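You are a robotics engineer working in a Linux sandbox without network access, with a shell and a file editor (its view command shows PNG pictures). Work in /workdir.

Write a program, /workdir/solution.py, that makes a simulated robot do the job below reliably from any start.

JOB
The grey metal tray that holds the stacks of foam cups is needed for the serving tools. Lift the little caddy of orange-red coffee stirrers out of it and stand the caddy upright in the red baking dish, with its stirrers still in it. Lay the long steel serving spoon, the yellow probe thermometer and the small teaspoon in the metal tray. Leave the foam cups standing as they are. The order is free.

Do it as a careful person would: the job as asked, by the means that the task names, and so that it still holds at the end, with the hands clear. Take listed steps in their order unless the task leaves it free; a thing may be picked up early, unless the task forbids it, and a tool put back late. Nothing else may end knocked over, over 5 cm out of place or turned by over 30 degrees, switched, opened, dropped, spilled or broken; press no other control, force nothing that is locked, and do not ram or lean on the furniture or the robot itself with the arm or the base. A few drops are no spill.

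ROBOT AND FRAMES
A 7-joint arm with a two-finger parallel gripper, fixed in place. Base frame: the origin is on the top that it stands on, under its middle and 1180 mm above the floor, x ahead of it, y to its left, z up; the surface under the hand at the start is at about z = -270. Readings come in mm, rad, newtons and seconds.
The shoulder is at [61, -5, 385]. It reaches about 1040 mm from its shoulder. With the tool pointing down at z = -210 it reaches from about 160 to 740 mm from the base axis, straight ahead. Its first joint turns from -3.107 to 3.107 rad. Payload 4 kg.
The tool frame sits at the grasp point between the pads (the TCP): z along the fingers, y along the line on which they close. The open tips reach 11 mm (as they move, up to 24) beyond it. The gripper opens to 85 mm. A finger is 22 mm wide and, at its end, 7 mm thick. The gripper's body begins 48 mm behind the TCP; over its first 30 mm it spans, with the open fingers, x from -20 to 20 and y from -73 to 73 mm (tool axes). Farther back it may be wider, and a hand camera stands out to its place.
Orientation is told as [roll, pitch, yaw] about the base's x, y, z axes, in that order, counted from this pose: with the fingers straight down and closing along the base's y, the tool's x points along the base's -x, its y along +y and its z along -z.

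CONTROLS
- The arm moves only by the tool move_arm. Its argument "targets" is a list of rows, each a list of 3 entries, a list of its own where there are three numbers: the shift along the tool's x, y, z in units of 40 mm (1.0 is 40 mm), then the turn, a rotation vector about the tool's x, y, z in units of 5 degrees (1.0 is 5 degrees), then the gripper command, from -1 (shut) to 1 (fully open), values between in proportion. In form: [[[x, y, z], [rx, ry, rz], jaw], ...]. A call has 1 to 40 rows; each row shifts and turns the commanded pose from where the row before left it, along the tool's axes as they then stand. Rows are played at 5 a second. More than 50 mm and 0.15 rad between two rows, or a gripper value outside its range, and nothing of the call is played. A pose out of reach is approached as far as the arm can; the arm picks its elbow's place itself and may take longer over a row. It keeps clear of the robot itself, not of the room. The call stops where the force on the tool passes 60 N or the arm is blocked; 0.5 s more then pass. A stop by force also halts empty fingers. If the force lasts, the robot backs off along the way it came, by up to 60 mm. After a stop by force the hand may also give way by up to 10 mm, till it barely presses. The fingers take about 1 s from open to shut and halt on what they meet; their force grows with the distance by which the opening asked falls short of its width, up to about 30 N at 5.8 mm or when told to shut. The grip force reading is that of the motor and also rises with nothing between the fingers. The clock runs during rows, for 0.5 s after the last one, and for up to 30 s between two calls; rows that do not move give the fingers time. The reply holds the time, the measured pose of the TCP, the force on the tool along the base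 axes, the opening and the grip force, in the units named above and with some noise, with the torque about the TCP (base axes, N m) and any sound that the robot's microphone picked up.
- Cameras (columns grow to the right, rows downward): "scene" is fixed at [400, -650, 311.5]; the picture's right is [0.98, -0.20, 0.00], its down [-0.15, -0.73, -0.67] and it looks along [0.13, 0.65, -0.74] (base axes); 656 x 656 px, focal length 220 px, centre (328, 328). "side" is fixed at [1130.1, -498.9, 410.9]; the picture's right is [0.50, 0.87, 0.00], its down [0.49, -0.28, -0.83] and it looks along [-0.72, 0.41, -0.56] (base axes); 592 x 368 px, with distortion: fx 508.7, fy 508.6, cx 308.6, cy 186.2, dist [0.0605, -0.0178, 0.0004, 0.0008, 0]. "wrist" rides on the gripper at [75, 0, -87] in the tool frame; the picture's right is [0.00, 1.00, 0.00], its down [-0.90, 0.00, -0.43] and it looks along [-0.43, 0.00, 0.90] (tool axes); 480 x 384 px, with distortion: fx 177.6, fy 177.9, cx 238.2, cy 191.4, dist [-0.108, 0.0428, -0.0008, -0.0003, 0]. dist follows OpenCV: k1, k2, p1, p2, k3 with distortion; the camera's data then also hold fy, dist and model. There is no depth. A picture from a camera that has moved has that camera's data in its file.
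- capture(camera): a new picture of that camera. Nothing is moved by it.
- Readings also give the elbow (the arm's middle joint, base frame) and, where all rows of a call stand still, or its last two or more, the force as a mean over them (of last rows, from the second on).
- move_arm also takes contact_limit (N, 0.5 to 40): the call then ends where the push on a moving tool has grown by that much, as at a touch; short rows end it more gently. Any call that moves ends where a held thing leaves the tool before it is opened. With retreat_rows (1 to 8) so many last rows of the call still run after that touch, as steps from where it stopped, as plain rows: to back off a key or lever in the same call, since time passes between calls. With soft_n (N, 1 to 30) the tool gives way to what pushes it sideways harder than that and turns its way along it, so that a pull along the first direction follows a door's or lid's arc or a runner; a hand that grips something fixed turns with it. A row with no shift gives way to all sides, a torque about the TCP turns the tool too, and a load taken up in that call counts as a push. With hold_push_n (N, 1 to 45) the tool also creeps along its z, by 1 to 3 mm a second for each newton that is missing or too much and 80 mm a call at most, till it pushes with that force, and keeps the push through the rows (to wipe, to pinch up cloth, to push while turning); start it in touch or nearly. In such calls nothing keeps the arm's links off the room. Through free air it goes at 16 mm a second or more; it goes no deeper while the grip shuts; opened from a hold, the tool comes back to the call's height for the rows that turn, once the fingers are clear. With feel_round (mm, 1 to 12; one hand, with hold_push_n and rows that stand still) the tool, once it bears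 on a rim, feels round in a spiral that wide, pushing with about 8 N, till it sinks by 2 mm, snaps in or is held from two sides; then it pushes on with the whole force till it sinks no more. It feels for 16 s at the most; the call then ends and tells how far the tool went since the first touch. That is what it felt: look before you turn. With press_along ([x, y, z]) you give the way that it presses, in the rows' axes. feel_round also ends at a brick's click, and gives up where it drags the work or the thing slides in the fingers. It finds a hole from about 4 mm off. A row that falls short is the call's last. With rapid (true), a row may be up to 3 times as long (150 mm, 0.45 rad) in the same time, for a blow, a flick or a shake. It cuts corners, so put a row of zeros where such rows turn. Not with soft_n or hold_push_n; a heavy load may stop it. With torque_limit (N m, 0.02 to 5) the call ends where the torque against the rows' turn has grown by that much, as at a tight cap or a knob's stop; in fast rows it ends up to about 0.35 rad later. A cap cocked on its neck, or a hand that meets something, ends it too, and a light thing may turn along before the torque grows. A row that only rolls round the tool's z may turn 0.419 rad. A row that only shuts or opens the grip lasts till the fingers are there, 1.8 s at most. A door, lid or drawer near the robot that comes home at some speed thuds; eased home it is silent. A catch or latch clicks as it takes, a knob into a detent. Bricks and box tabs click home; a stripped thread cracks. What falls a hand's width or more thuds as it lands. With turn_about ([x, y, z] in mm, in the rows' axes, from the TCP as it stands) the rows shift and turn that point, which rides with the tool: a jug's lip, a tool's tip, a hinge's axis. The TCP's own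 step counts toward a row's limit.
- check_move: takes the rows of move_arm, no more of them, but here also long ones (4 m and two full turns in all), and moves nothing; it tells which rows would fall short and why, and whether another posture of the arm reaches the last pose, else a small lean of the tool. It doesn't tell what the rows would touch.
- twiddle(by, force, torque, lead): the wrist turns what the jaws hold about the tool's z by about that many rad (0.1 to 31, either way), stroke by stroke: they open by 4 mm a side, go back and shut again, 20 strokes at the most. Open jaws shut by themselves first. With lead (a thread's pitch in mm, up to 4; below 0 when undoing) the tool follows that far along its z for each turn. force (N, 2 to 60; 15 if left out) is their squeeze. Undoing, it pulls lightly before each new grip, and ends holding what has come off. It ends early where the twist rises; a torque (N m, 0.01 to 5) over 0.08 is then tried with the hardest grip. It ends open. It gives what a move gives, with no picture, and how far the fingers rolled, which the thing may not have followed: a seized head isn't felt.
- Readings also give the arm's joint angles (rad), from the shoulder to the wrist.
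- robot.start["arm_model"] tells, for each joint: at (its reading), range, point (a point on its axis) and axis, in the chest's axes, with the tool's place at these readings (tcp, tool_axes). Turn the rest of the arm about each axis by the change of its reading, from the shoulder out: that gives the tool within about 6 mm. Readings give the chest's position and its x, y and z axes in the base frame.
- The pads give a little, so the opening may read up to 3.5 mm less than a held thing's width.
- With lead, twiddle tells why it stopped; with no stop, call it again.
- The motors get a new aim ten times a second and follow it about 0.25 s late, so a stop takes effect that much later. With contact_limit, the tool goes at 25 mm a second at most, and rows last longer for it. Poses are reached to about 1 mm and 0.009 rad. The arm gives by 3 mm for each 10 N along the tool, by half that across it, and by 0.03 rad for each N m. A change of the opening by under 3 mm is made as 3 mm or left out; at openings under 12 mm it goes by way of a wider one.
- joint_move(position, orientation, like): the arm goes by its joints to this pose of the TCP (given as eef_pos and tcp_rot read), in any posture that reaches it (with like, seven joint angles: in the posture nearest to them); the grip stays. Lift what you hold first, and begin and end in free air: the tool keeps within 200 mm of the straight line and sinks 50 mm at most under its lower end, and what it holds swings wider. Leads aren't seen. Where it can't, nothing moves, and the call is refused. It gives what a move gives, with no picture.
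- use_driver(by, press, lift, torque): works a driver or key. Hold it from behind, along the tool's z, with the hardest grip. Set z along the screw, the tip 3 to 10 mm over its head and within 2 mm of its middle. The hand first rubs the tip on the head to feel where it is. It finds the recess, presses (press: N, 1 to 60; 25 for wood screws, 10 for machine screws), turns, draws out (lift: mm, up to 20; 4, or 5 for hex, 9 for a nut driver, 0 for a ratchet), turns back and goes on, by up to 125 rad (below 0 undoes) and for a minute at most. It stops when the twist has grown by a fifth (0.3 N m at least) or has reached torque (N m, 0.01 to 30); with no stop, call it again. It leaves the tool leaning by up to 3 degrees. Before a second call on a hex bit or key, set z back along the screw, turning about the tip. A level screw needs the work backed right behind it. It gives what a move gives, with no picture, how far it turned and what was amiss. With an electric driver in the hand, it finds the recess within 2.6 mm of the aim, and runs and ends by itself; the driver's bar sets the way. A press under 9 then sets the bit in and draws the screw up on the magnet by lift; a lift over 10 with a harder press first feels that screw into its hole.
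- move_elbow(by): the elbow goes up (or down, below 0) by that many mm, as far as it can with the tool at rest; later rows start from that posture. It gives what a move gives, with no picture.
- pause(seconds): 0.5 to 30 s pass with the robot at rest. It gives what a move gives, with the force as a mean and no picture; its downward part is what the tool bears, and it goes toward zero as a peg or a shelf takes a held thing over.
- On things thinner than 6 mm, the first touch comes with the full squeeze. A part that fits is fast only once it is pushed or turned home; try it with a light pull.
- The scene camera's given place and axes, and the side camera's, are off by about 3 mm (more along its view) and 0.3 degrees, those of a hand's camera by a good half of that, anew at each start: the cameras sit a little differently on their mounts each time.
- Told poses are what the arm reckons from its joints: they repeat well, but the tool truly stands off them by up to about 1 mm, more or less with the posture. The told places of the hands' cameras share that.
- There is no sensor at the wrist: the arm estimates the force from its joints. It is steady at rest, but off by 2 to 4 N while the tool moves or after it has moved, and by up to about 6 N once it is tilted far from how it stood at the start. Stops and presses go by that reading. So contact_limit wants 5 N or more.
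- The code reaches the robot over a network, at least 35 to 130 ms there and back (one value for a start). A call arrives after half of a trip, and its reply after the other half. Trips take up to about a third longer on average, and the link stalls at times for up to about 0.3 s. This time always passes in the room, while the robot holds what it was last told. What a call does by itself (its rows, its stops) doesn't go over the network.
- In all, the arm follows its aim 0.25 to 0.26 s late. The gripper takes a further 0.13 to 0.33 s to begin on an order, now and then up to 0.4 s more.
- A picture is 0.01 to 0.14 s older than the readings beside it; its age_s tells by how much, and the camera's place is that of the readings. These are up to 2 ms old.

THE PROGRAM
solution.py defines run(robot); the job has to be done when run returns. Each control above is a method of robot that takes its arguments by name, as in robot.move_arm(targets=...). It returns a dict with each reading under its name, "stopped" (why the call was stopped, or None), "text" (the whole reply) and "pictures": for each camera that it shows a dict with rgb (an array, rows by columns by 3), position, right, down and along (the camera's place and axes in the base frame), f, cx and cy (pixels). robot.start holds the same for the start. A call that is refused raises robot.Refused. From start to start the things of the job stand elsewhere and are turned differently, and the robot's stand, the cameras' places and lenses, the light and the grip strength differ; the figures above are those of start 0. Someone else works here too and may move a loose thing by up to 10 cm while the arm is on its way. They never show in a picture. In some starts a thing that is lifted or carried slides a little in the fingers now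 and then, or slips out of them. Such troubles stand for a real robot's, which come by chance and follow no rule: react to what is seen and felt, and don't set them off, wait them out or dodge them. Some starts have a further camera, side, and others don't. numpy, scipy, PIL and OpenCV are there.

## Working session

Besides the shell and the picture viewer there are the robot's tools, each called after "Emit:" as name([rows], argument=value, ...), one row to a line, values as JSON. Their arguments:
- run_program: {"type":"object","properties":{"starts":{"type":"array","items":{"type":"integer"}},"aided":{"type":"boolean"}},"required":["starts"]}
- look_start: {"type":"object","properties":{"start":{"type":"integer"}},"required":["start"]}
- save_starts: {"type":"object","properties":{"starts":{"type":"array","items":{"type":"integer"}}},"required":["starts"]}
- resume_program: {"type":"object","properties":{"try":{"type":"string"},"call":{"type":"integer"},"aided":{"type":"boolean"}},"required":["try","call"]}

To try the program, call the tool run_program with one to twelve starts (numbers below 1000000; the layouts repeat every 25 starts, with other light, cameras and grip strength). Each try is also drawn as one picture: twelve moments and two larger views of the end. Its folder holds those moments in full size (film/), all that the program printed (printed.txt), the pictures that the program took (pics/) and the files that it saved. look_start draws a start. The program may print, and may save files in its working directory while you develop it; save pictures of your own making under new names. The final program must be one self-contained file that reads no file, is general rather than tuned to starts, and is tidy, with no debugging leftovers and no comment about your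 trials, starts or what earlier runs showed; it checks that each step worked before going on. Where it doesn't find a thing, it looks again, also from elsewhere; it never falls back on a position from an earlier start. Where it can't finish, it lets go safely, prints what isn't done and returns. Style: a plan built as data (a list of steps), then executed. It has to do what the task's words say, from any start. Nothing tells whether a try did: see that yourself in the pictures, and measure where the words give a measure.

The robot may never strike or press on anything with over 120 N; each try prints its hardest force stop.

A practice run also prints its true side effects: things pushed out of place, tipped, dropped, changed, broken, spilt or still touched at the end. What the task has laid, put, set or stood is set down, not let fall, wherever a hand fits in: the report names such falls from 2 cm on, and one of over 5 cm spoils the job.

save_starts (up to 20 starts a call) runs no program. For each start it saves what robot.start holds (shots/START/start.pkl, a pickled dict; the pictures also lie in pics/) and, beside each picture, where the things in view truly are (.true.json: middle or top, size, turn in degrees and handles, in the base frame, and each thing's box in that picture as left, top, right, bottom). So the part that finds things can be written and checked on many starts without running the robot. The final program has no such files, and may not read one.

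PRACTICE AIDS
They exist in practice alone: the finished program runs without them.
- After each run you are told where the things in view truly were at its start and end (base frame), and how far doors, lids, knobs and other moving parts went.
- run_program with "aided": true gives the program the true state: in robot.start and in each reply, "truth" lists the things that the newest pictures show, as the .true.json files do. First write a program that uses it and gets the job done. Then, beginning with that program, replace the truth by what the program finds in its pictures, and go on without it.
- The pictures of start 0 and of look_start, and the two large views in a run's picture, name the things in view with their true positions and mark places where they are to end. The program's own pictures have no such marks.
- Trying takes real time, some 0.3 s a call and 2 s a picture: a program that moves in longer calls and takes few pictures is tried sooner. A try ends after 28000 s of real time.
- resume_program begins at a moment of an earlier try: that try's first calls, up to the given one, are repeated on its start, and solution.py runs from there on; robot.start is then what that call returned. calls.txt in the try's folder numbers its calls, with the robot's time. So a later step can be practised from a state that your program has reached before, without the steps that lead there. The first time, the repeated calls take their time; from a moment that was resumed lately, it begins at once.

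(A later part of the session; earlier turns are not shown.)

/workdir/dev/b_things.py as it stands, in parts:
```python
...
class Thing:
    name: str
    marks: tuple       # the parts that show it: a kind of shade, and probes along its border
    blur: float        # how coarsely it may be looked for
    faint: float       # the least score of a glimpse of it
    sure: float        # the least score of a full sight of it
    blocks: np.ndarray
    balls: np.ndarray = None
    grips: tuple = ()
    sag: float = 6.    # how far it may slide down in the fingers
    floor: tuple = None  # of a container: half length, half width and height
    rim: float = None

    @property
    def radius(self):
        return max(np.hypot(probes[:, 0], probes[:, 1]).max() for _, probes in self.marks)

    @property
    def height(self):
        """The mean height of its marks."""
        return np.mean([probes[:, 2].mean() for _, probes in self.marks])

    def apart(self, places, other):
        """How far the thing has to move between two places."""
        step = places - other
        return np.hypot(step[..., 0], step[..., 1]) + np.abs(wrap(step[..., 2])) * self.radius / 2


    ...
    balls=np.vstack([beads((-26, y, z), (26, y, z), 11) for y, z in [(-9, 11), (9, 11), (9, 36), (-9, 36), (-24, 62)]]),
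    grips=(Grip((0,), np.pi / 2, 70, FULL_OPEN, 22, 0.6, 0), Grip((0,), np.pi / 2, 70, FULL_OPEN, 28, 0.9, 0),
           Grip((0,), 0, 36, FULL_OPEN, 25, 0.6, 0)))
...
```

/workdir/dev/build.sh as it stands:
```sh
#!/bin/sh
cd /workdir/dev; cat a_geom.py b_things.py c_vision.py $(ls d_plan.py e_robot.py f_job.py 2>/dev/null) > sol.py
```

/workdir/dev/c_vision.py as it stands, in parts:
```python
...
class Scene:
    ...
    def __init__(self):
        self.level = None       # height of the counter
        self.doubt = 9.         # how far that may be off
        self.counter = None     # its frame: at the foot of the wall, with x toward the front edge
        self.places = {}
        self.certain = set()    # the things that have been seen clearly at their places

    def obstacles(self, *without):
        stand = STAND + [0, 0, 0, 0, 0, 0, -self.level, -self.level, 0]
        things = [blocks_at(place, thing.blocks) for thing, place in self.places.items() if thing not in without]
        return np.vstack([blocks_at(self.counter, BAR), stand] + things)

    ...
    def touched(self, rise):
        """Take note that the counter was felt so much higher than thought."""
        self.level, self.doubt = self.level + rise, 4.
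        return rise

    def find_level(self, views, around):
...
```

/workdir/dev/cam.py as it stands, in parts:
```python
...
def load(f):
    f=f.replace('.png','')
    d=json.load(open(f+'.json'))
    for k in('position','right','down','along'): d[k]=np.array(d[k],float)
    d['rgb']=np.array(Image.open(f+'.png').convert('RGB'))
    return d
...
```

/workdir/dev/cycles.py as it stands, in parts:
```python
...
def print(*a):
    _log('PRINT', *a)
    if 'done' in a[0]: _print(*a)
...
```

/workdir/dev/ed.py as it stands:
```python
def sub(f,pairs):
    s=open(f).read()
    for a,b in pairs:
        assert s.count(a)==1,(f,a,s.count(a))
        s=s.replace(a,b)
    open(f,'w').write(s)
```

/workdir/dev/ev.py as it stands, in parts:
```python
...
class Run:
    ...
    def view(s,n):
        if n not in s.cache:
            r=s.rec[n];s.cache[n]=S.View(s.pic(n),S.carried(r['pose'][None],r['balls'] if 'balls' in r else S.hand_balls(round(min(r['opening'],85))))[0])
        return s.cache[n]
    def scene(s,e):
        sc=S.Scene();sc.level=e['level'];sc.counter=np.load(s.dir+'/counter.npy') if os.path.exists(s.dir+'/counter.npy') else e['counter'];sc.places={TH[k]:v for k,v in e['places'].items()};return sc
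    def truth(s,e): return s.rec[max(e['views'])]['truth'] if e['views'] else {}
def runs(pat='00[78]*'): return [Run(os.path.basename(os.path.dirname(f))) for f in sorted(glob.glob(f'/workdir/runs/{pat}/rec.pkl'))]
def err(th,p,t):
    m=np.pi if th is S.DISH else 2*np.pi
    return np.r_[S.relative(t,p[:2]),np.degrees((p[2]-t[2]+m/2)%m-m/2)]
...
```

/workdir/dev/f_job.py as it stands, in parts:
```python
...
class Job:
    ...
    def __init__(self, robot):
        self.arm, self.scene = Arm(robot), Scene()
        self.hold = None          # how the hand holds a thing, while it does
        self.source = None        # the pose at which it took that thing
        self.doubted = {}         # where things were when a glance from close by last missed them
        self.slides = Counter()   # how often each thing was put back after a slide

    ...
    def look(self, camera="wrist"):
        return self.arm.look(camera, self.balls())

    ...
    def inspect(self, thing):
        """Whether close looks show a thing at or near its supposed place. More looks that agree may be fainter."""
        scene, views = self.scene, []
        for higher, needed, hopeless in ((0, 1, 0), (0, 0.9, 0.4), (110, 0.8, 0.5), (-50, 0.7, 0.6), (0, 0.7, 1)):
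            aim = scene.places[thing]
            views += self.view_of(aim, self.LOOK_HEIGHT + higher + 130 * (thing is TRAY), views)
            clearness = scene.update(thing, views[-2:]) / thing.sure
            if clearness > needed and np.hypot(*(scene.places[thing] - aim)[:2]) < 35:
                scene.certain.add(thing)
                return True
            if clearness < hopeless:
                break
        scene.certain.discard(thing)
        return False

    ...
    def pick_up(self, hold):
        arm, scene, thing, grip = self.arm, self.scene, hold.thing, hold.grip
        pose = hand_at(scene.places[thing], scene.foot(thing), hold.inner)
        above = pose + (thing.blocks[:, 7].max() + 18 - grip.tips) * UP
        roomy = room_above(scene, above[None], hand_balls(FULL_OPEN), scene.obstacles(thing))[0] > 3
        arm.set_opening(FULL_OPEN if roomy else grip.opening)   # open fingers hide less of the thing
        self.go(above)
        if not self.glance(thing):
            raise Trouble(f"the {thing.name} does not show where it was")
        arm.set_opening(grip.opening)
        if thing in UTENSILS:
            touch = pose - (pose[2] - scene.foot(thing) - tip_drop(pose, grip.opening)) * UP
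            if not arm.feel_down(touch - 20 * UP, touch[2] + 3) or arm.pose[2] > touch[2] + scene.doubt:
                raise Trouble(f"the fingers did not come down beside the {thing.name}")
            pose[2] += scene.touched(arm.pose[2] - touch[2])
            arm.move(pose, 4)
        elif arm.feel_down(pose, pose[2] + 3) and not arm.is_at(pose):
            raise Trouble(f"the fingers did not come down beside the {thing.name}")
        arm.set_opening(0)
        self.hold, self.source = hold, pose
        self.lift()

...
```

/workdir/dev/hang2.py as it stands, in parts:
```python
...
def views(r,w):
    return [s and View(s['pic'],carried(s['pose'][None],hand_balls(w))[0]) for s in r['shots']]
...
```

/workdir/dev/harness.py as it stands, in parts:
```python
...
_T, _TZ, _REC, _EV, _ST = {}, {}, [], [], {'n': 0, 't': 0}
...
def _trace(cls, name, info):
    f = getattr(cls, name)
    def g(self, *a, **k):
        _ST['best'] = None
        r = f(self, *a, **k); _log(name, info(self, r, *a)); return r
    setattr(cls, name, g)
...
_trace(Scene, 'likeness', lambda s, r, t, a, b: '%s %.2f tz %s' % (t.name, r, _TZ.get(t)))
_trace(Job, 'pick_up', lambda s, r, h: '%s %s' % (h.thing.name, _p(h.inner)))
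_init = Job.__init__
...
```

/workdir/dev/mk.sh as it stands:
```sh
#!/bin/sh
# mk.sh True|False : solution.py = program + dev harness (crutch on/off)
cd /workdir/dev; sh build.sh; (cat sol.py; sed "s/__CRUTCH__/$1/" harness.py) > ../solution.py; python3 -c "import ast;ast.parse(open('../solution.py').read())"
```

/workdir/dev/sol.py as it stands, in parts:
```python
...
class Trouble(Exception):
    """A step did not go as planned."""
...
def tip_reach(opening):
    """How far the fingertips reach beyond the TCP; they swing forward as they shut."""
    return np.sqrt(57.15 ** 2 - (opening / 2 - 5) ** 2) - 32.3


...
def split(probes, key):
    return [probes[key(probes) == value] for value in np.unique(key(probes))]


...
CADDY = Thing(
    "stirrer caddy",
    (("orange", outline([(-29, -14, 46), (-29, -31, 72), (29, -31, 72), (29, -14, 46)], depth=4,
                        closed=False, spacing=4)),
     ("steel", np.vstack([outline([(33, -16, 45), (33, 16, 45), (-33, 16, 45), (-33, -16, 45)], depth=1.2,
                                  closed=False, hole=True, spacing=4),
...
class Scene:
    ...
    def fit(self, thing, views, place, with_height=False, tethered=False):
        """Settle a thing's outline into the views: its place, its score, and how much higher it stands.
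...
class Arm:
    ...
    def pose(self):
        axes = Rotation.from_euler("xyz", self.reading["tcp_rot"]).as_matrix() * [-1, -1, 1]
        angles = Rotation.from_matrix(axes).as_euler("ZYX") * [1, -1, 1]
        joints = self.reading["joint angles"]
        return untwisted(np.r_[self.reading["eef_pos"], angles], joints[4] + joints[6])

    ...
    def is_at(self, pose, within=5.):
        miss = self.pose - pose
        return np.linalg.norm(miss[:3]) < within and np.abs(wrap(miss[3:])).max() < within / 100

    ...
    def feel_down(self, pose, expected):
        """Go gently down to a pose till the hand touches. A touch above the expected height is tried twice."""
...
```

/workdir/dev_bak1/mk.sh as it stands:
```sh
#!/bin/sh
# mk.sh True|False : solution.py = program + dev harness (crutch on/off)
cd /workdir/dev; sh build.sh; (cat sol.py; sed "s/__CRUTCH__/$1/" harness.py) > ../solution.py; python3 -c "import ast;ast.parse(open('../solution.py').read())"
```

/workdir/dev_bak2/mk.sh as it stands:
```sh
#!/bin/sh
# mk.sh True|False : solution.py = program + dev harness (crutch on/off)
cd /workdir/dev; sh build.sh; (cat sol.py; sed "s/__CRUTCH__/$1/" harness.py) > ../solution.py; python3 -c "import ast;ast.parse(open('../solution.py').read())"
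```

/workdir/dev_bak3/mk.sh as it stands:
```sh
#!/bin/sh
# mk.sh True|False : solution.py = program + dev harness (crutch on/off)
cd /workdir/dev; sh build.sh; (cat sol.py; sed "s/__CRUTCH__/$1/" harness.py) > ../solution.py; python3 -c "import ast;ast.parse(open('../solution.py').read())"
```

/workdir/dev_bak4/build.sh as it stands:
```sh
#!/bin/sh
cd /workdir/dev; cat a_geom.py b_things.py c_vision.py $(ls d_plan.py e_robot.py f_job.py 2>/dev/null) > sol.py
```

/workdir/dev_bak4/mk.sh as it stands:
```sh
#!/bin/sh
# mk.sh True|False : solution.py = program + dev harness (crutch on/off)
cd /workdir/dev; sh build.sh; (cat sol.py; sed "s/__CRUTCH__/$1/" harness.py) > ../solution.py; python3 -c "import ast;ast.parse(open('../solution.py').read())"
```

```bash
cd /workdir/dev && cat > creep.py <<'E'
import pickle,glob,re,sys,numpy as np
import sol as S
for f in sorted(sum([glob.glob('../runs/%s_*/rec.pkl'%p) for p in sys.argv[1:]],[])):
    d=f[:-8]; rec=pickle.load(open(f,'rb'))[0]; L=open(d+'/log.txt').read().split('\n')
    H=[r for r in rec if r.get('hold') and r['hold'][0]=='stirrer caddy' and 'stirrer caddy' in r['tz']]
    if not H: continue
    r=H[-1]
    P=[(int(m[1]),int(m[2]),np.array(m[3].split(),float),np.array(m[4].split(),float),float(m[5]),l) for l in L for m in [re.match(r'\[(\d+) (\d+)s\] (?:hop|move) [^(]*\(([^)]*)\)\(([^)]*)\) w ([\d.]+)',l)] if m and int(m[1])<r['n']]
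    i=max(k for k,p in enumerate(P) if ' move 3 ' in p[5]); g=P[i]
    lev=0 if g[2][2]>-100 else -270
    tip=lambda z,lean:z-S.tip_reach(70)*np.cos(lean)
    o1=lev+48-tip(g[2][2],g[3][1]); o2=r['tz']['stirrer caddy'][0]+22-tip(r['pose'][2],r['pose'][4])
    print(d.split('/')[-1].replace('start',''),'ov %.0f slide %.0f'%(o1,o1-o2),'t',P[-1][1]-g[1],'n',len(P)-i,'turn %.1f lean %.1f'%(P[-1][3][0]-g[3][0],g[3][1]),'w',g[4],P[-1][4],'slips',sum('left the tool' in l and 'PRINT' in l for l in L),end=' | ' if hash(d)%1 else '\n')
E
python3 creep.py 013 014 015 037 038 039
```

```text
013_104 ov 12 slide 0 t 10 n 6 turn -0.2 lean 0.3 w 70.1 70.1 slips 0
013_121 ov 25 slide -0 t 11 n 7 turn 0.7 lean 0.3 w 69.9 69.9 slips 1
013_126 ov 20 slide 0 t 9 n 6 turn 0.0 lean 0.2 w 70.0 70.0 slips 0
013_129 ov 16 slide -1 t 10 n 6 turn -0.2 lean 0.3 w 70.0 70.0 slips 0
013_135 ov 18 slide -1 t 13 n 8 turn -0.6 lean 0.3 w 69.8 69.8 slips 0
013_138 ov 20 slide -1 t 14 n 9 turn 0.4 lean -0.1 w 70.0 70.0 slips 0
013_139 ov 20 slide 8 t 24 n 12 turn 0.1 lean -0.1 w 69.8 69.8 slips 0
013_146 ov 25 slide 9 t 11 n 7 turn 0.9 lean 0.3 w 69.9 69.9 slips 1
014_121 ov 25 slide -1 t 12 n 7 turn 0.7 lean 0.3 w 69.9 69.9 slips 0
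014_146 ov 25 slide 2 t 11 n 7 turn 0.7 lean 0.3 w 69.9 69.9 slips 3
014_150 ov 18 slide -0 t 10 n 7 turn 0.7 lean -0.1 w 70.0 70.0 slips 0
014_153 ov 22 slide 2 t 8 n 6 turn 0.5 lean -0.1 w 70.1 70.1 slips 3
014_155 ov 26 slide -1 t 7 n 5 turn 0.3 lean -0.1 w 70.0 70.0 slips 0
014_157 ov 22 slide -0 t 7 n 5 turn 0.5 lean -0.1 w 70.0 70.0 slips 0
014_158 ov 17 slide -1 t 7 n 5 turn 0.5 lean -0.1 w 69.9 69.9 slips 0
014_159 ov 20 slide -1 t 8 n 5 turn 0.3 lean -0.1 w 70.0 70.0 slips 1
014_161 ov 25 slide -1 t 10 n 7 turn 0.9 lean -0.1 w 70.0 70.0 slips 0
014_162 ov 16 slide -1 t 7 n 5 turn 0.3 lean -0.1 w 70.0 70.0 slips 0
014_164 ov 23 slide 6 t 25 n 12 turn 0.1 lean -0.1 w 70.0 70.0 slips 1
014_171 ov 17 slide 1 t 10 n 7 turn 0.6 lean 0.3 w 70.0 70.0 slips 0
015_175 ov 16 slide 0 t 10 n 7 turn 0.7 lean -0.1 w 70.0 70.0 slips 0
015_176 ov 28 slide -1 t 9 n 6 turn 0.0 lean 0.2 w 69.9 69.9 slips 0
015_180 ov 23 slide 3 t 7 n 5 turn 0.3 lean -0.1 w 70.0 70.0 slips 1
015_182 ov 14 slide -1 t 7 n 5 turn 0.5 lean -0.1 w 70.0 70.0 slips 0
015_187 ov 19 slide 9 t 7 n 5 turn 0.3 lean -0.1 w 69.9 69.9 slips 1
015_196 ov 24 slide -0 t 12 n 8 turn 0.6 lean 0.3 w 69.9 69.9 slips 0
037_146 ov 27 slide 2 t 14 n 9 turn 0.7 lean 0.3 w 69.9 69.9 slips 0
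037_159 ov 19 slide -1 t 11 n 7 turn 0.3 lean -0.1 w 70.0 70.0 slips 1
037_171 ov 16 slide -0 t 14 n 9 turn 0.7 lean 0.3 w 70.0 70.0 slips 0
037_244 ov 26 slide 5 t 21 n 12 turn 1.0 lean 0.1 w 69.9 69.9 slips 0
037_257 ov 22 slide 5 t 12 n 7 turn 0.5 lean -0.1 w 69.9 69.9 slips 1
037_701 ov 16 slide -1 t 12 n 8 turn 0.1 lean 0.2 w 69.9 69.9 slips 1
037_819 ov 7 slide 4 t 21 n 12 turn 0.2 lean -0.1 w 36.0 36.0 slips 0
037_866 ov 18 slide 2 t 10 n 7 turn 0.3 lean -0.1 w 70.0 70.0 slips 0
038_153 ov 11 slide -0 t 13 n 8 turn 0.0 lean -0.0 w 36.0 36.0 slips 5
038_159 ov 20 slide -0 t 11 n 7 turn 0.3 lean -0.1 w 70.0 70.0 slips 2
038_257 ov 23 slide -0 t 11 n 7 turn 0.6 lean -0.1 w 69.9 69.9 slips 2
038_701 ov 17 slide -0 t 2 n 2 turn 0.0 lean 0.2 w 69.9 69.9 slips 4
038_866 ov 17 slide 6 t 10 n 7 turn 0.2 lean -0.1 w 70.0 70.0 slips 4
039_146 ov 18 slide 2 t 14 n 9 turn 0.7 lean 0.4 w 69.9 69.9 slips 0
039_153 ov 14 slide 7 t 12 n 8 turn 0.5 lean -0.1 w 70.1 70.1 slips 0
039_701 ov 11 slide 6 t 12 n 7 turn 0.1 lean 0.2 w 69.9 69.9 slips 0
039_866 ov 12 slide 3 t 9 n 6 turn 0.3 lean -0.1 w 70.0 70.0 slips 0
```

```bash
cd /workdir/dev && cat > lev.py <<'E'
from ev import *
from sol import *
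out=[]
for p in ('013*','014*','015*','037*','039*'):
  for R in runs(p):
    E=[e for e in R.ev if e['thing']=='stirrer caddy' and e['op'] in('update','confirm')]
    i=[k for k,e in enumerate(E) if e['op']=='confirm']
    if not i: continue
    c,u=E[i[0]],E[i[0]-1]; sc=R.scene(c); true=0 if sc.level>-100 else -270
    row=[sc.level-true]
    for ns in (u['views'],c['views'],u['views']+c['views']):
        pl,score,rise=sc.fit(CADDY,[R.view(n) for n in ns],sc.places[CADDY],with_height=True)
        row.append(sc.level+rise-true)
    T=R.truth(c).get('stirrer caddy')
    row+=[0,0] if T is None else [err(CADDY,sc.places[CADDY],T)[0],err(CADDY,pl,T)[0]]
    out.append(row)
out=np.array(out);print(len(out),'columns: survey, look, glance, both, x before, x after');print('mean',out.mean(0).round(1),'sd',out.std(0).round(1));print(np.percentile(out,[0,10,90,100],axis=0).round(1))
E
python3 lev.py; grep -h "touched" ../runs/037_*/log.txt ../runs/015_*/log.txt | awk '{print $NF}' | tr '\n' ' '
```

```text
38 columns: survey, look, glance, both, x before, x after
mean [0.2 1.2 2.6 0.7 0.8 0.9] sd [4.2 2.1 2.9 1.9 1.6 1.4]
[[-8.1 -3.6 -3.2 -3.3 -2.8 -2.8]
 [-5.8 -2.1 -1.3 -2.3 -1.2 -0.5]
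 [ 4.7  3.5  5.9  3.1  2.6  2.6]
 [ 7.5  6.6 10.7  3.8  4.2  4.2]]
-0.8 -0.3 -0.7 -270.6 -270.7 -270.9 -270.4 -270.7 -1.2 -0.7 -1.4 -269.6 -267.5 -269.6 -270.3 -270.1 -270.1 -270.2 -0.6 -0.3 -0.4 -0.6 -270.4 -270.2 -270.7 -270.5 -271.0 -270.7 -270.4 -270.4 -269.9 -270.5 -269.5 -270.6 -0.6 -0.1 -0.5 -0.5 -269.7 -269.9 -268.7 -270.0 -270.2 -270.2 -270.5 -270.2 -270.2 -270.6 -269.7 -266.3 -266.3 -269.4 -269.5 -269.4 -269.6 -269.6 -273.3 -0.5 0.0 -0.6 -0.7 
```

```bash
cd /workdir/dev && python3 - <<'E'
from ed import sub
sub('b_things.py',[('FULL_OPEN, 28, 0.9, 0)','FULL_OPEN, 25, 0.9, 0)')])
sub('c_vision.py',[('''        self.doubt = 9.         # how far that may be off
''','''        self.felt = False       # whether the fingers have felt that height
'''),
('''    def obstacles(self, *without):
''','''    @property
    def doubt(self):
        """How far the counter's height may be off."""
        return 4. if self.felt else 9.

    def obstacles(self, *without):
'''),
('''        self.level, self.doubt = self.level + rise, 4.
        return rise
''','''        self.level, self.felt = self.level + rise, True
        return rise

    def sighted(self, thing, views):
        """Until the counter is felt, correct its height by close views of a thing; how much higher it is."""
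        _, score, rise = self.fit(thing, views, self.places[thing], with_height=True)
        rise = 0. if self.felt or score < thing.sure else np.clip(rise, -self.doubt, self.doubt)
        self.level += rise
        return rise
''')])
sub('f_job.py',[('''        self.doubted = {} ''','''        self.sights = []          # the close looks that last showed a thing
        self.doubted = {} '''),
('''                scene.certain.add(thing)
                return True
''','''                scene.certain.add(thing)
                self.sights = views[-2:]
                return True
'''),
('''        elif arm.feel_down(pose, pose[2] + 3) and not arm.is_at(pose):
            raise Trouble(f"the fingers did not come down beside the {thing.name}")
''','''        else:
            pose[2] += scene.sighted(thing, self.sights + [self.look()])
            if arm.feel_down(pose, pose[2] + 3) and not arm.is_at(pose):
                raise Trouble(f"the fingers did not come down beside the {thing.name}")
''')])
sub('harness.py',[('''_trace(Job, 'pick_up',''','''_trace(Scene, 'sighted', lambda s, r, t, v: '%.1f level %.1f score %.2f' % (r, s.level, _ST['best'][1]))
_trace(Job, 'pick_up',''')])
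E
sh build.sh; python3 t15.py; sed -n '/def is_in/,/def transfer/p' f_job.py
```

```text
('moved', 'new') {'tips22': 94, 'tips25': 6}
('wall0', 'new') {'tips22': 25}
('wall14', 'new') {'tips25': 22, 'narrow': 3}
('wall8', 'new') {'tips25': 23, 'narrow': 2}
    def is_in(self, thing, container):
        self.locate(thing)
        if self.scene.container_of(thing) is container and not self.glance(container):
            self.locate(container)
        return self.scene.container_of(thing) is container

    def carry(self, thing, container):
        scene = self.scene
        plan = plan_transfer(scene, holds_of(scene, thing, scene.places[thing]), container)
        if plan:
            self.pick_up(plan[0])
            self.put_in(container, plan[1])
        elif thing in UTENSILS and len(goals_in(scene, thing, container)[0]):
            self.pull_nearer(thing)
        else:
            raise Trouble(f"the hand has no room to bring the {thing.name} into the {container.name}")

    def transfer(self, thing, container):
```

```bash
cd /workdir/dev && sh mk.sh False
```

```text
(no output)
```

Emit:
run_program(starts=[819,104,182,176,701,187], aided=true)

```text
start 819: the program ran to its end; ended at 385 s after 225 calls; force stops 0; side effects: none; picture: runs/040_start819/film.png
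truly, at the start (base frame, mm): stirrer caddy middle [243.0, -297.0, -243.0], turned 174.0 degrees; dish top [384.0, 110.0, -265.0], turned -175.0 degrees; serving spoon middle [358.0, 393.0, -259.0], turned 67.0 degrees; galvanised cup tray top [315.0, -266.0, -267.0], turned 174.0 degrees; probe thermometer middle [583.0, -225.0, -260.0], turned 81.0 degrees; teaspoon middle [650.0, -255.0, -263.0], turned -91.0 degrees; foam cup middle [414.0, -131.0, 42.0], turned 174.0 degrees; foam cup middle [414.0, -131.0, 25.0], turned 174.0 degrees; foam cup middle [414.0, -131.0, 9.0], turned 174.0 degrees; foam cup middle [414.0, -131.0, -8.0], turned 174.0 degrees; foam cup middle [414.0, -131.0, -24.0], turned 174.0 degrees; foam cup middle [414.0, -131.0, -41.0], turned 174.0 degrees; foam cup middle [329.0, -132.0, -24.0], turned 174.0 degrees; foam cup middle [414.0, -131.0, -57.0], turned 174.0 degrees; foam cup middle [329.0, -132.0, -40.0], turned 174.0 degrees; foam cup middle [414.0, -131.0, -73.0], turned 174.0 degrees
truly, at the end (base frame, mm): stirrer caddy middle [383.0, 113.0, -242.0], turned -145.0 degrees; dish top [384.0, 110.0, -265.0], turned -175.0 degrees; serving spoon middle [305.0, -308.0, -255.0], turned -79.0 degrees; galvanised cup tray top [315.0, -266.0, -267.0], turned 174.0 degrees; probe thermometer middle [377.0, -326.0, -256.0], turned 96.0 degrees; teaspoon middle [257.0, -311.0, -259.0], turned -90.0 degrees; foam cup middle [414.0, -131.0, 42.0], turned 174.0 degrees; foam cup middle [414.0, -131.0, 25.0], turned 174.0 degrees; foam cup middle [414.0, -131.0, 9.0], turned 174.0 degrees; foam cup middle [414.0, -131.0, -8.0], turned 174.0 degrees; foam cup middle [329.0, -132.0, -24.0], turned 174.0 degrees; foam cup middle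 [414.0, -131.0, -24.0], turned 174.0 degrees; foam cup middle [329.0, -132.0, -40.0], turned 174.0 degrees; foam cup middle [414.0, -131.0, -41.0], turned 174.0 degrees; foam cup middle [329.0, -132.0, -57.0], turned 174.0 degrees; foam cup middle [414.0, -131.0, -57.0], turned 174.0 degrees
truly, parts that move: probe thermometer on button slides from 0 (shut) to 4 (open) mm: -0 at the start, -0 to -0 on the way, -0 at the end; serving spoon drawer slides from 0 (shut) to 400 (open) mm: 0 at the start, 0 to 0 on the way, 0 at the end; tea towel drawer slides from 0 (shut) to 400 (open) mm: 0 at the start, 0 to 0 on the way, 0 at the end; spoon drawer slides from 0 (shut) to 400 (open) mm: 0 at the start, 0 to 0 on the way, 0 at the end
[225] The job is done.
bad 0 calls 225 sim 385 cpu 94

start 104: the program ran to its end; ended at 318 s after 189 calls; force stops 0; side effects: none; picture: runs/040_start104/film.png
truly, at the start (base frame, mm): stirrer caddy middle [831.0, 40.0, 27.0], turned 90.0 degrees; dish top [497.0, -43.0, 5.0], turned -104.0 degrees; serving spoon middle [174.0, 242.0, 11.0], turned 63.0 degrees; galvanised cup tray top [870.0, -28.0, 3.0], turned 90.0 degrees; probe thermometer middle [824.0, 326.0, 10.0], turned 7.0 degrees; teaspoon middle [706.0, 182.0, 7.0], turned 155.0 degrees; baking dish middle [497.0, -43.0, 29.0], turned -104.0 degrees; coffee stirrer middle [840.0, 64.0, 42.0], turned 90.0 degrees; coffee stirrer middle [840.0, 52.0, 42.0], turned 90.0 degrees; coffee stirrer middle [840.0, 40.0, 42.0], turned 90.0 degrees; coffee stirrer middle [840.0, 28.0, 42.0], turned 90.0 degrees; coffee stirrer middle [840.0, 16.0, 42.0], turned 90.0 degrees; galvanised cup tray middle [870.0, -28.0, 25.0], turned 90.0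 degrees
truly, at the end (base frame, mm): stirrer caddy middle [501.0, -42.0, 28.0], turned 77.0 degrees; dish top [497.0, -43.0, 5.0], turned -104.0 degrees; serving spoon middle [809.0, -25.0, 15.0], turned 141.0 degrees; galvanised cup tray top [870.0, -28.0, 3.0], turned 90.0 degrees; probe thermometer middle [851.0, 12.0, 14.0], turned -40.0 degrees; teaspoon middle [769.0, -94.0, 11.0], turned 180.0 degrees; coffee stirrer middle [512.0, -31.0, 43.0], turned 77.0 degrees; coffee stirrer middle [510.0, -43.0, 43.0], turned 77.0 degrees; coffee stirrer middle [515.0, -20.0, 43.0], turned 77.0 degrees; coffee stirrer middle [507.0, -55.0, 43.0], turned 77.0 degrees; coffee stirrer middle [504.0, -67.0, 43.0], turned 77.0 degrees; baking dish middle [497.0, -43.0, 29.0], turned -104.0 degrees
truly, parts that move: tea towel drawer slides from 0 (shut) to 400 (open) mm: 0 at the start, 0 to 0 on the way, 0 at the end; serving spoon drawer slides from 0 (shut) to 400 (open) mm: 0 at the start, 0 to 0 on the way, 0 at the end; probe thermometer on button slides from 0 (shut) to 4 (open) mm: -0 at the start, -0 to -0 on the way, -0 at the end; spoon drawer slides from 0 (shut) to 400 (open) mm: 0 at the start, 0 to 0 on the way, 0 at the end
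[99] probe thermometer: the probe thermometer does not show where it was
[189] The job is done.
bad 0 calls 189 sim 318 cpu 79

start 182: the program ran to its end; ended at 329 s after 203 calls; force stops 0; side effects: none; picture: runs/040_start182/film.png
truly, at the start (base frame, mm): stirrer caddy middle [390.0, -281.0, -243.0], turned 0.0 degrees; dish top [437.0, 46.0, -265.0], turned 179.0 degrees; serving spoon middle [474.0, 230.0, -259.0], turned -158.0 degrees; galvanised cup tray top [322.0, -320.0, -267.0], turned 0.0 degrees; probe thermometer middle [619.0, -355.0, -260.0], turned 30.0 degrees; teaspoon middle [674.0, -190.0, -263.0], turned 174.0 degrees; baking dish middle [437.0, 46.0, -241.0], turned 179.0 degrees
truly, at the end (base frame, mm): stirrer caddy middle [436.0, 46.0, -242.0], turned 29.0 degrees; dish top [437.0, 46.0, -265.0], turned 179.0 degrees; serving spoon middle [323.0, -270.0, -255.0], turned 109.0 degrees; galvanised cup tray top [322.0, -320.0, -267.0], turned 0.0 degrees; probe thermometer middle [252.0, -279.0, -256.0], turned -78.0 degrees; teaspoon middle [397.0, -284.0, -259.0], turned 90.0 degrees; coffee stirrer middle [429.0, 33.0, -227.0], turned 29.0 degrees; coffee stirrer middle [440.0, 39.0, -227.0], turned 29.0 degrees; coffee stirrer middle [419.0, 27.0, -227.0], turned 29.0 degrees; coffee stirrer middle [450.0, 45.0, -227.0], turned 29.0 degrees; coffee stirrer middle [461.0, 50.0, -227.0], turned 29.0 degrees; baking dish middle [437.0, 46.0, -241.0], turned 179.0 degrees
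truly, parts that move: probe thermometer on button slides from 0 (shut) to 4 (open) mm: -0 at the start, -0 to -0 on the way, -0 at the end; spoon drawer slides from 0 (shut) to 400 (open) mm: 0 at the start, 0 to 0 on the way, 0 at the end
[203] The job is done.
bad 0 calls 203 sim 329 cpu 83

start 176: the program ran to its end; ended at 326 s after 192 calls; force stops 0; side effects: none; picture: runs/040_start176/film.png
truly, at the start (base frame, mm): stirrer caddy middle [803.0, 4.0, 27.0], turned 91.0 degrees; dish top [492.0, 179.0, 5.0], turned -86.0 degrees; serving spoon middle [291.0, -78.0, 11.0], turned -116.0 degrees; galvanised cup tray top [843.0, -64.0, 3.0], turned 91.0 degrees; probe thermometer middle [827.0, 293.0, 10.0], turned 114.0 degrees; teaspoon middle [684.0, 269.0, 7.0], turned -80.0 degrees; baking dish middle [492.0, 179.0, 29.0], turned -86.0 degrees; coffee stirrer middle [811.0, 28.0, 42.0], turned 91.0 degrees; coffee stirrer middle [811.0, 16.0, 42.0], turned 91.0 degrees; coffee stirrer middle [812.0, 4.0, 42.0], turned 91.0 degrees; coffee stirrer middle [812.0, -8.0, 42.0], turned 91.0 degrees; coffee stirrer middle [812.0, -20.0, 42.0], turned 91.0 degrees; galvanised cup tray middle [843.0, -64.0, 25.0], turned 91.0 degrees; foam cup middle [978.0, -60.0, 246.0], turned 91.0 degrees; foam cup middle [978.0, -60.0, 230.0], turned 91.0 degrees; foam cup middle [976.0, 25.0, 164.0], turned 91.0 degrees
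truly, at the end (base frame, mm): stirrer caddy middle [492.0, 181.0, 28.0], turned 93.0 degrees; dish top [492.0, 179.0, 5.0], turned -86.0 degrees; serving spoon middle [794.0, -89.0, 15.0], turned -17.0 degrees; galvanised cup tray top [843.0, -64.0, 3.0], turned 91.0 degrees; probe thermometer middle [795.0, -3.0, 14.0], turned 1.0 degrees; teaspoon middle [782.0, -42.0, 11.0], turned -9.0 degrees; coffee stirrer middle [500.0, 194.0, 43.0], turned 93.0 degrees; coffee stirrer middle [500.0, 182.0, 43.0], turned 93.0 degrees; coffee stirrer middle [499.0, 206.0, 43.0], turned 93.0 degrees; coffee stirrer middle [501.0, 169.0, 43.0], turned 93.0 degrees; coffee stirrer middle [502.0, 157.0, 43.0], turned 93.0 degrees; baking dish middle [492.0, 179.0, 29.0], turned -86.0 degrees
truly, parts that move: probe thermometer on button slides from 0 (shut) to 4 (open) mm: -0 at the start, -0 to -0 on the way, -0 at the end; tea towel drawer slides from 0 (shut) to 400 (open) mm: 0 at the start, 0 to 0 on the way, 0 at the end; spoon drawer slides from 0 (shut) to 400 (open) mm: 0 at the start, 0 to 0 on the way, 0 at the end
[192] The job is done.
bad 0 calls 192 sim 325 cpu 81

start 701: the program ran to its end; ended at 452 s after 264 calls; force stops 0; side effects: none; picture: runs/040_start701/film.png
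truly, at the start (base frame, mm): stirrer caddy middle [803.0, 3.0, 27.0], turned 91.0 degrees; dish top [492.0, 179.0, 5.0], turned -86.0 degrees; serving spoon middle [291.0, -78.0, 11.0], turned -116.0 degrees; galvanised cup tray top [843.0, -64.0, 3.0], turned 91.0 degrees; probe thermometer middle [827.0, 293.0, 10.0], turned 114.0 degrees; teaspoon middle [684.0, 269.0, 7.0], turned -80.0 degrees; dotted succulent pot middle [801.0, -330.0, 370.0], turned 103.0 degrees
truly, at the end (base frame, mm): stirrer caddy middle [493.0, 179.0, 28.0], turned 94.0 degrees; dish top [492.0, 179.0, 5.0], turned -86.0 degrees; serving spoon middle [794.0, -90.0, 15.0], turned -18.0 degrees; galvanised cup tray top [843.0, -64.0, 3.0], turned 91.0 degrees; probe thermometer middle [794.0, -1.0, 14.0], turned 1.0 degrees; teaspoon middle [779.0, -41.0, 11.0], turned -8.0 degrees; coffee stirrer middle [501.0, 192.0, 43.0], turned 94.0 degrees; coffee stirrer middle [502.0, 180.0, 43.0], turned 94.0 degrees; coffee stirrer middle [500.0, 204.0, 43.0], turned 94.0 degrees; coffee stirrer middle [503.0, 168.0, 43.0], turned 94.0 degrees; coffee stirrer middle [503.0, 156.0, 43.0], turned 94.0 degrees; baking dish middle [492.0, 179.0, 29.0], turned -86.0 degrees
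truly, parts that move: probe thermometer on button slides from 0 (shut) to 4 (open) mm: -0 at the start, -0 to -0 on the way, -0 at the end; tea towel drawer slides from 0 (shut) to 400 (open) mm: 0 at the start, 0 to 0 on the way, 0 at the end; spoon drawer slides from 0 (shut) to 400 (open) mm: 0 at the start, 0 to 0 on the way, 0 at the end
[68] serving spoon: the serving spoon seems to have slid in the fingers
[88] serving spoon: the serving spoon seems to have slid in the fingers
[121] serving spoon: the held thing left the tool; the commanded pose is now the measured one
[264] The job is done.
bad 0 calls 264 sim 452 cpu 105

start 187: the program ran to its end; ended at 325 s after 206 calls; force stops 0; side effects: none; picture: runs/040_start187/film.png
truly, at the start (base frame, mm): stirrer caddy middle [390.0, -281.0, -243.0], turned 0.0 degrees; dish top [450.0, 30.0, -265.0], turned 0.0 degrees; serving spoon middle [278.0, 292.0, -259.0], turned 159.0 degrees; galvanised cup tray top [322.0, -320.0, -267.0], turned 0.0 degrees; probe thermometer middle [676.0, -139.0, -260.0], turned -75.0 degrees; teaspoon middle [559.0, -159.0, -263.0], turned 120.0 degrees; baking dish middle [450.0, 30.0, -241.0], turned 0.0 degrees
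truly, at the end (base frame, mm): stirrer caddy middle [449.0, 29.0, -242.0], turned 16.0 degrees; dish top [450.0, 30.0, -265.0], turned 0.0 degrees; serving spoon middle [329.0, -274.0, -255.0], turned 108.0 degrees; galvanised cup tray top [322.0, -320.0, -267.0], turned 0.0 degrees; probe thermometer middle [256.0, -260.0, -256.0], turned -78.0 degrees; teaspoon middle [400.0, -283.0, -259.0], turned 90.0 degrees; coffee stirrer middle [441.0, 18.0, -227.0], turned 16.0 degrees; coffee stirrer middle [429.0, 15.0, -227.0], turned 16.0 degrees; coffee stirrer middle [452.0, 21.0, -227.0], turned 16.0 degrees; coffee stirrer middle [464.0, 25.0, -227.0], turned 16.0 degrees; coffee stirrer middle [475.0, 28.0, -227.0], turned 16.0 degrees; baking dish middle [450.0, 30.0, -241.0], turned 0.0 degrees
truly, parts that move: probe thermometer on button slides from 0 (shut) to 4 (open) mm: -0 at the start, -0 to -0 on the way, -0 at the end; tea towel drawer slides from 0 (shut) to 400 (open) mm: 0 at the start, 0 to 0 on the way, 0 at the end; spoon drawer slides from 0 (shut) to 400 (open) mm: 0 at the start, 0 to 0 on the way, 0 at the end
[206] The job is done.
bad 0 calls 206 sim 325 cpu 86
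```

```bash
cd /workdir && cp final_v2.py solution.py; for d in runs/040_*; do echo == $d; grep -h "sighted\|pick_up stirrer\|likeness\|touched" $d/log.txt | cut -d' ' -f3-8 | tr '\n' ';'; echo; done; cd dev; python3 creep.py 040
```

```text
== runs/040_start104
sighted -6.5 level 2.2 score 0.53;pick_up stirrer caddy (0 3 41)(4.71;touched -2.7 level -0.5;likeness serving spoon 0.85 tz (52.0,;touched -0.6 level -1.2;likeness probe thermometer 0.89 tz (49.0,;touched 0.0 level -1.1;likeness teaspoon 0.82 tz (48.0, 2);
== runs/040_start176
sighted 9.0 level 0.9 score 0.43;pick_up stirrer caddy (0 2 40)(4.71;touched -1.4 level -0.5;likeness serving spoon 0.59 tz (52.0,;touched 0.3 level -0.2;likeness probe thermometer 0.85 tz (50.0,;touched -0.1 level -0.3;likeness teaspoon 0.73 tz (48.0, 17);
== runs/040_start182
sighted -4.5 level -268.2 score 0.50;pick_up stirrer caddy (-0 -1 39)(4.71;touched -1.9 level -270.1;likeness serving spoon 0.90 tz (-218.0,;touched -0.2 level -270.3;likeness probe thermometer 0.81 tz (-220.0,;touched 0.3 level -269.9;likeness teaspoon 0.95 tz (-222.0, 6);
== runs/040_start187
sighted -2.0 level -268.2 score 0.48;pick_up stirrer caddy (-0 -1 39)(4.71;touched -1.4 level -269.6;likeness serving spoon 0.89 tz (-218.0,;touched -0.1 level -269.7;likeness probe thermometer 0.85 tz (-221.0,;touched 0.1 level -269.6;likeness teaspoon 0.96 tz (-223.0, 3);
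== runs/040_start701
sighted -2.2 level 1.5 score 0.54;pick_up stirrer caddy (0 2 40)(4.71;touched -2.0 level -0.4;likeness serving spoon 0.44 tz (51.0,;touched -0.4 level -0.8;likeness serving spoon 0.44 tz (52.0,;touched 0.5 level -0.4;touched 0.0 level -0.3;touched 0.0 level -0.3;likeness probe thermometer 0.90 tz (50.0,;touched -0.2 level -0.5;likeness teaspoon 0.57 tz (48.0, 14);
== runs/040_start819
sighted 3.2 level -264.4 score 0.37;pick_up stirrer caddy (-0 -3 41)(1.57;touched -6.1 level -270.4;likeness serving spoon 0.91 tz (-219.0,;touched 0.3 level -270.1;likeness probe thermometer 0.79 tz (-220.0,;touched -0.5 level -270.6;likeness teaspoon 0.79 tz (-223.0, 6);
040_104 ov 18 slide -1 t 12 n 7 turn -0.2 lean 0.3 w 70.1 70.1 slips 0
040_176 ov 20 slide -1 t 11 n 8 turn 0.1 lean 0.2 w 69.9 69.9 slips 0
040_182 ov 20 slide -0 t 9 n 6 turn 0.5 lean -0.1 w 70.0 70.0 slips 0
040_187 ov 20 slide -1 t 11 n 7 turn 0.3 lean -0.1 w 69.9 69.9 slips 0
040_701 ov 18 slide 1 t 11 n 8 turn 0.1 lean 0.2 w 69.9 69.9 slips 1
040_819 ov 15 slide -1 t 21 n 12 turn 0.7 lean 0.3 w 70.0 70.0 slips 0
```

```bash
cd /workdir/dev && sh build.sh && cp sol.py ../solution.py && cp sol.py ../final_v3.py && cd .. && awk 'length>120' solution.py | wc -l && python3 -m pyflakes solution.py 2>&1 | head; diff final_v2.py final_v3.py
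```

```text
0
python3.13: No module named pyflakes
214a215,219
>     @property
>     def height(self):
>         """The mean height of its marks."""
>         return np.mean([probes[:, 2].mean() for _, probes in self.marks])
> 
249c254,255
<     grips=(Grip((0,), np.pi / 2, 70, FULL_OPEN, 22, 0.6, 0), Grip((0,), 0, 36, FULL_OPEN, 25, 0.6, 0)))
---
>     grips=(Grip((0,), np.pi / 2, 70, FULL_OPEN, 22, 0.6, 0), Grip((0,), np.pi / 2, 70, FULL_OPEN, 25, 0.9, 0),
>            Grip((0,), 0, 36, FULL_OPEN, 25, 0.6, 0)))
427c433
<         self.doubt = 9.         # how far that may be off
---
>         self.felt = False       # whether the fingers have felt that height
431a438,442
>     @property
>     def doubt(self):
>         """How far the counter's height may be off."""
>         return 4. if self.felt else 9.
> 
460c471,478
<         self.level, self.doubt = self.level + rise, 4.
---
>         self.level, self.felt = self.level + rise, True
>         return rise
> 
>     def sighted(self, thing, views):
>         """Until the counter is felt, correct its height by close views of a thing; how much higher it is."""
>         _, score, rise = self.fit(thing, views, self.places[thing], with_height=True)
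>         rise = 0. if self.felt or score < thing.sure else np.clip(rise, -self.doubt, self.doubt)
>         self.level += rise
589a608,618
>     def likeness(self, thing, taken, lifted):
>         """How alike, from -1 to 1, a held thing looks to the hand's camera as it was taken and as it hangs."""
>         place, foot = self.places[thing], self.foot(thing)
>         patch = Patch(place, thing.radius, 1, foot + thing.height)
>         part, details = patch.covered(blocks_at(place, thing.blocks), foot, taken.place), []
>         for view in (taken, lifted):
>             rgb, seen = view.sample(patch.points + view.place - taken.place)
>             details.append(np.subtract(*[cv2.GaussianBlur(np.log(rgb + 0.15), (0, 0), blur) for blur in (1, 5)]))
>             part &= seen
>         return np.corrcoef([detail[part].ravel() for detail in details])[0, 1]
> 
624d652
<         height = np.mean([probes[:, 2].mean() for _, probes in thing.marks])
626c654
<                       self.level + height)
---
>                       self.level + thing.height)
1168c1196
<     ATTEMPTS, REPEATS = 12, 5                 # for each thing, and with one and the same trouble
---
>     ATTEMPTS, REPEATS, REGRIPS = 12, 5, 2     # for each thing, with one and the same trouble, and after a slide
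1174,1176c1202,1206
<         self.hold = None        # how the hand holds a thing, while it does
<         self.source = None      # the pose at which it took that thing
<         self.doubted = {}       # where things were when a glance from close by last missed them
---
>         self.hold = None          # how the hand holds a thing, while it does
>         self.source = None        # the pose at which it took that thing
>         self.sights = []          # the close looks that last showed a thing
>         self.doubted = {}         # where things were when a glance from close by last missed them
>         self.slides = Counter()   # how often each thing was put back after a slide
1265a1296
>                 self.sights = views[-2:]
1330,1331c1361,1364
<         elif arm.feel_down(pose, pose[2] + 3) and not arm.is_at(pose):
<             raise Trouble(f"the fingers did not come down beside the {thing.name}")
---
>         else:
>             pose[2] += scene.sighted(thing, self.sights + [self.look()])
>             if arm.feel_down(pose, pose[2] + 3) and not arm.is_at(pose):
>                 raise Trouble(f"the fingers did not come down beside the {thing.name}")
1333a1367,1371
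>         self.lift()
> 
>     def lift(self):
>         """Lift what the fingers hold. A utensil that slides or tips in them is to be taken anew."""
>         thing, fingers = self.hold.thing, hand_balls(self.hold.grip.width)
1335c1373,1374
<         arm.follow(pose + 40 * UP, 8)
---
>         taken = self.arm.look("wrist", fingers)
>         self.arm.follow(self.source + 40 * UP, 8)
1336a1376,1379
>         if thing in UTENSILS and self.slides[thing] < self.REGRIPS:
>             if self.scene.likeness(thing, taken, self.arm.look("wrist", fingers)) < 0.5:
>                 self.slides[thing] += 1
>                 raise Trouble(f"the {thing.name} seems to have slid in the fingers")
```

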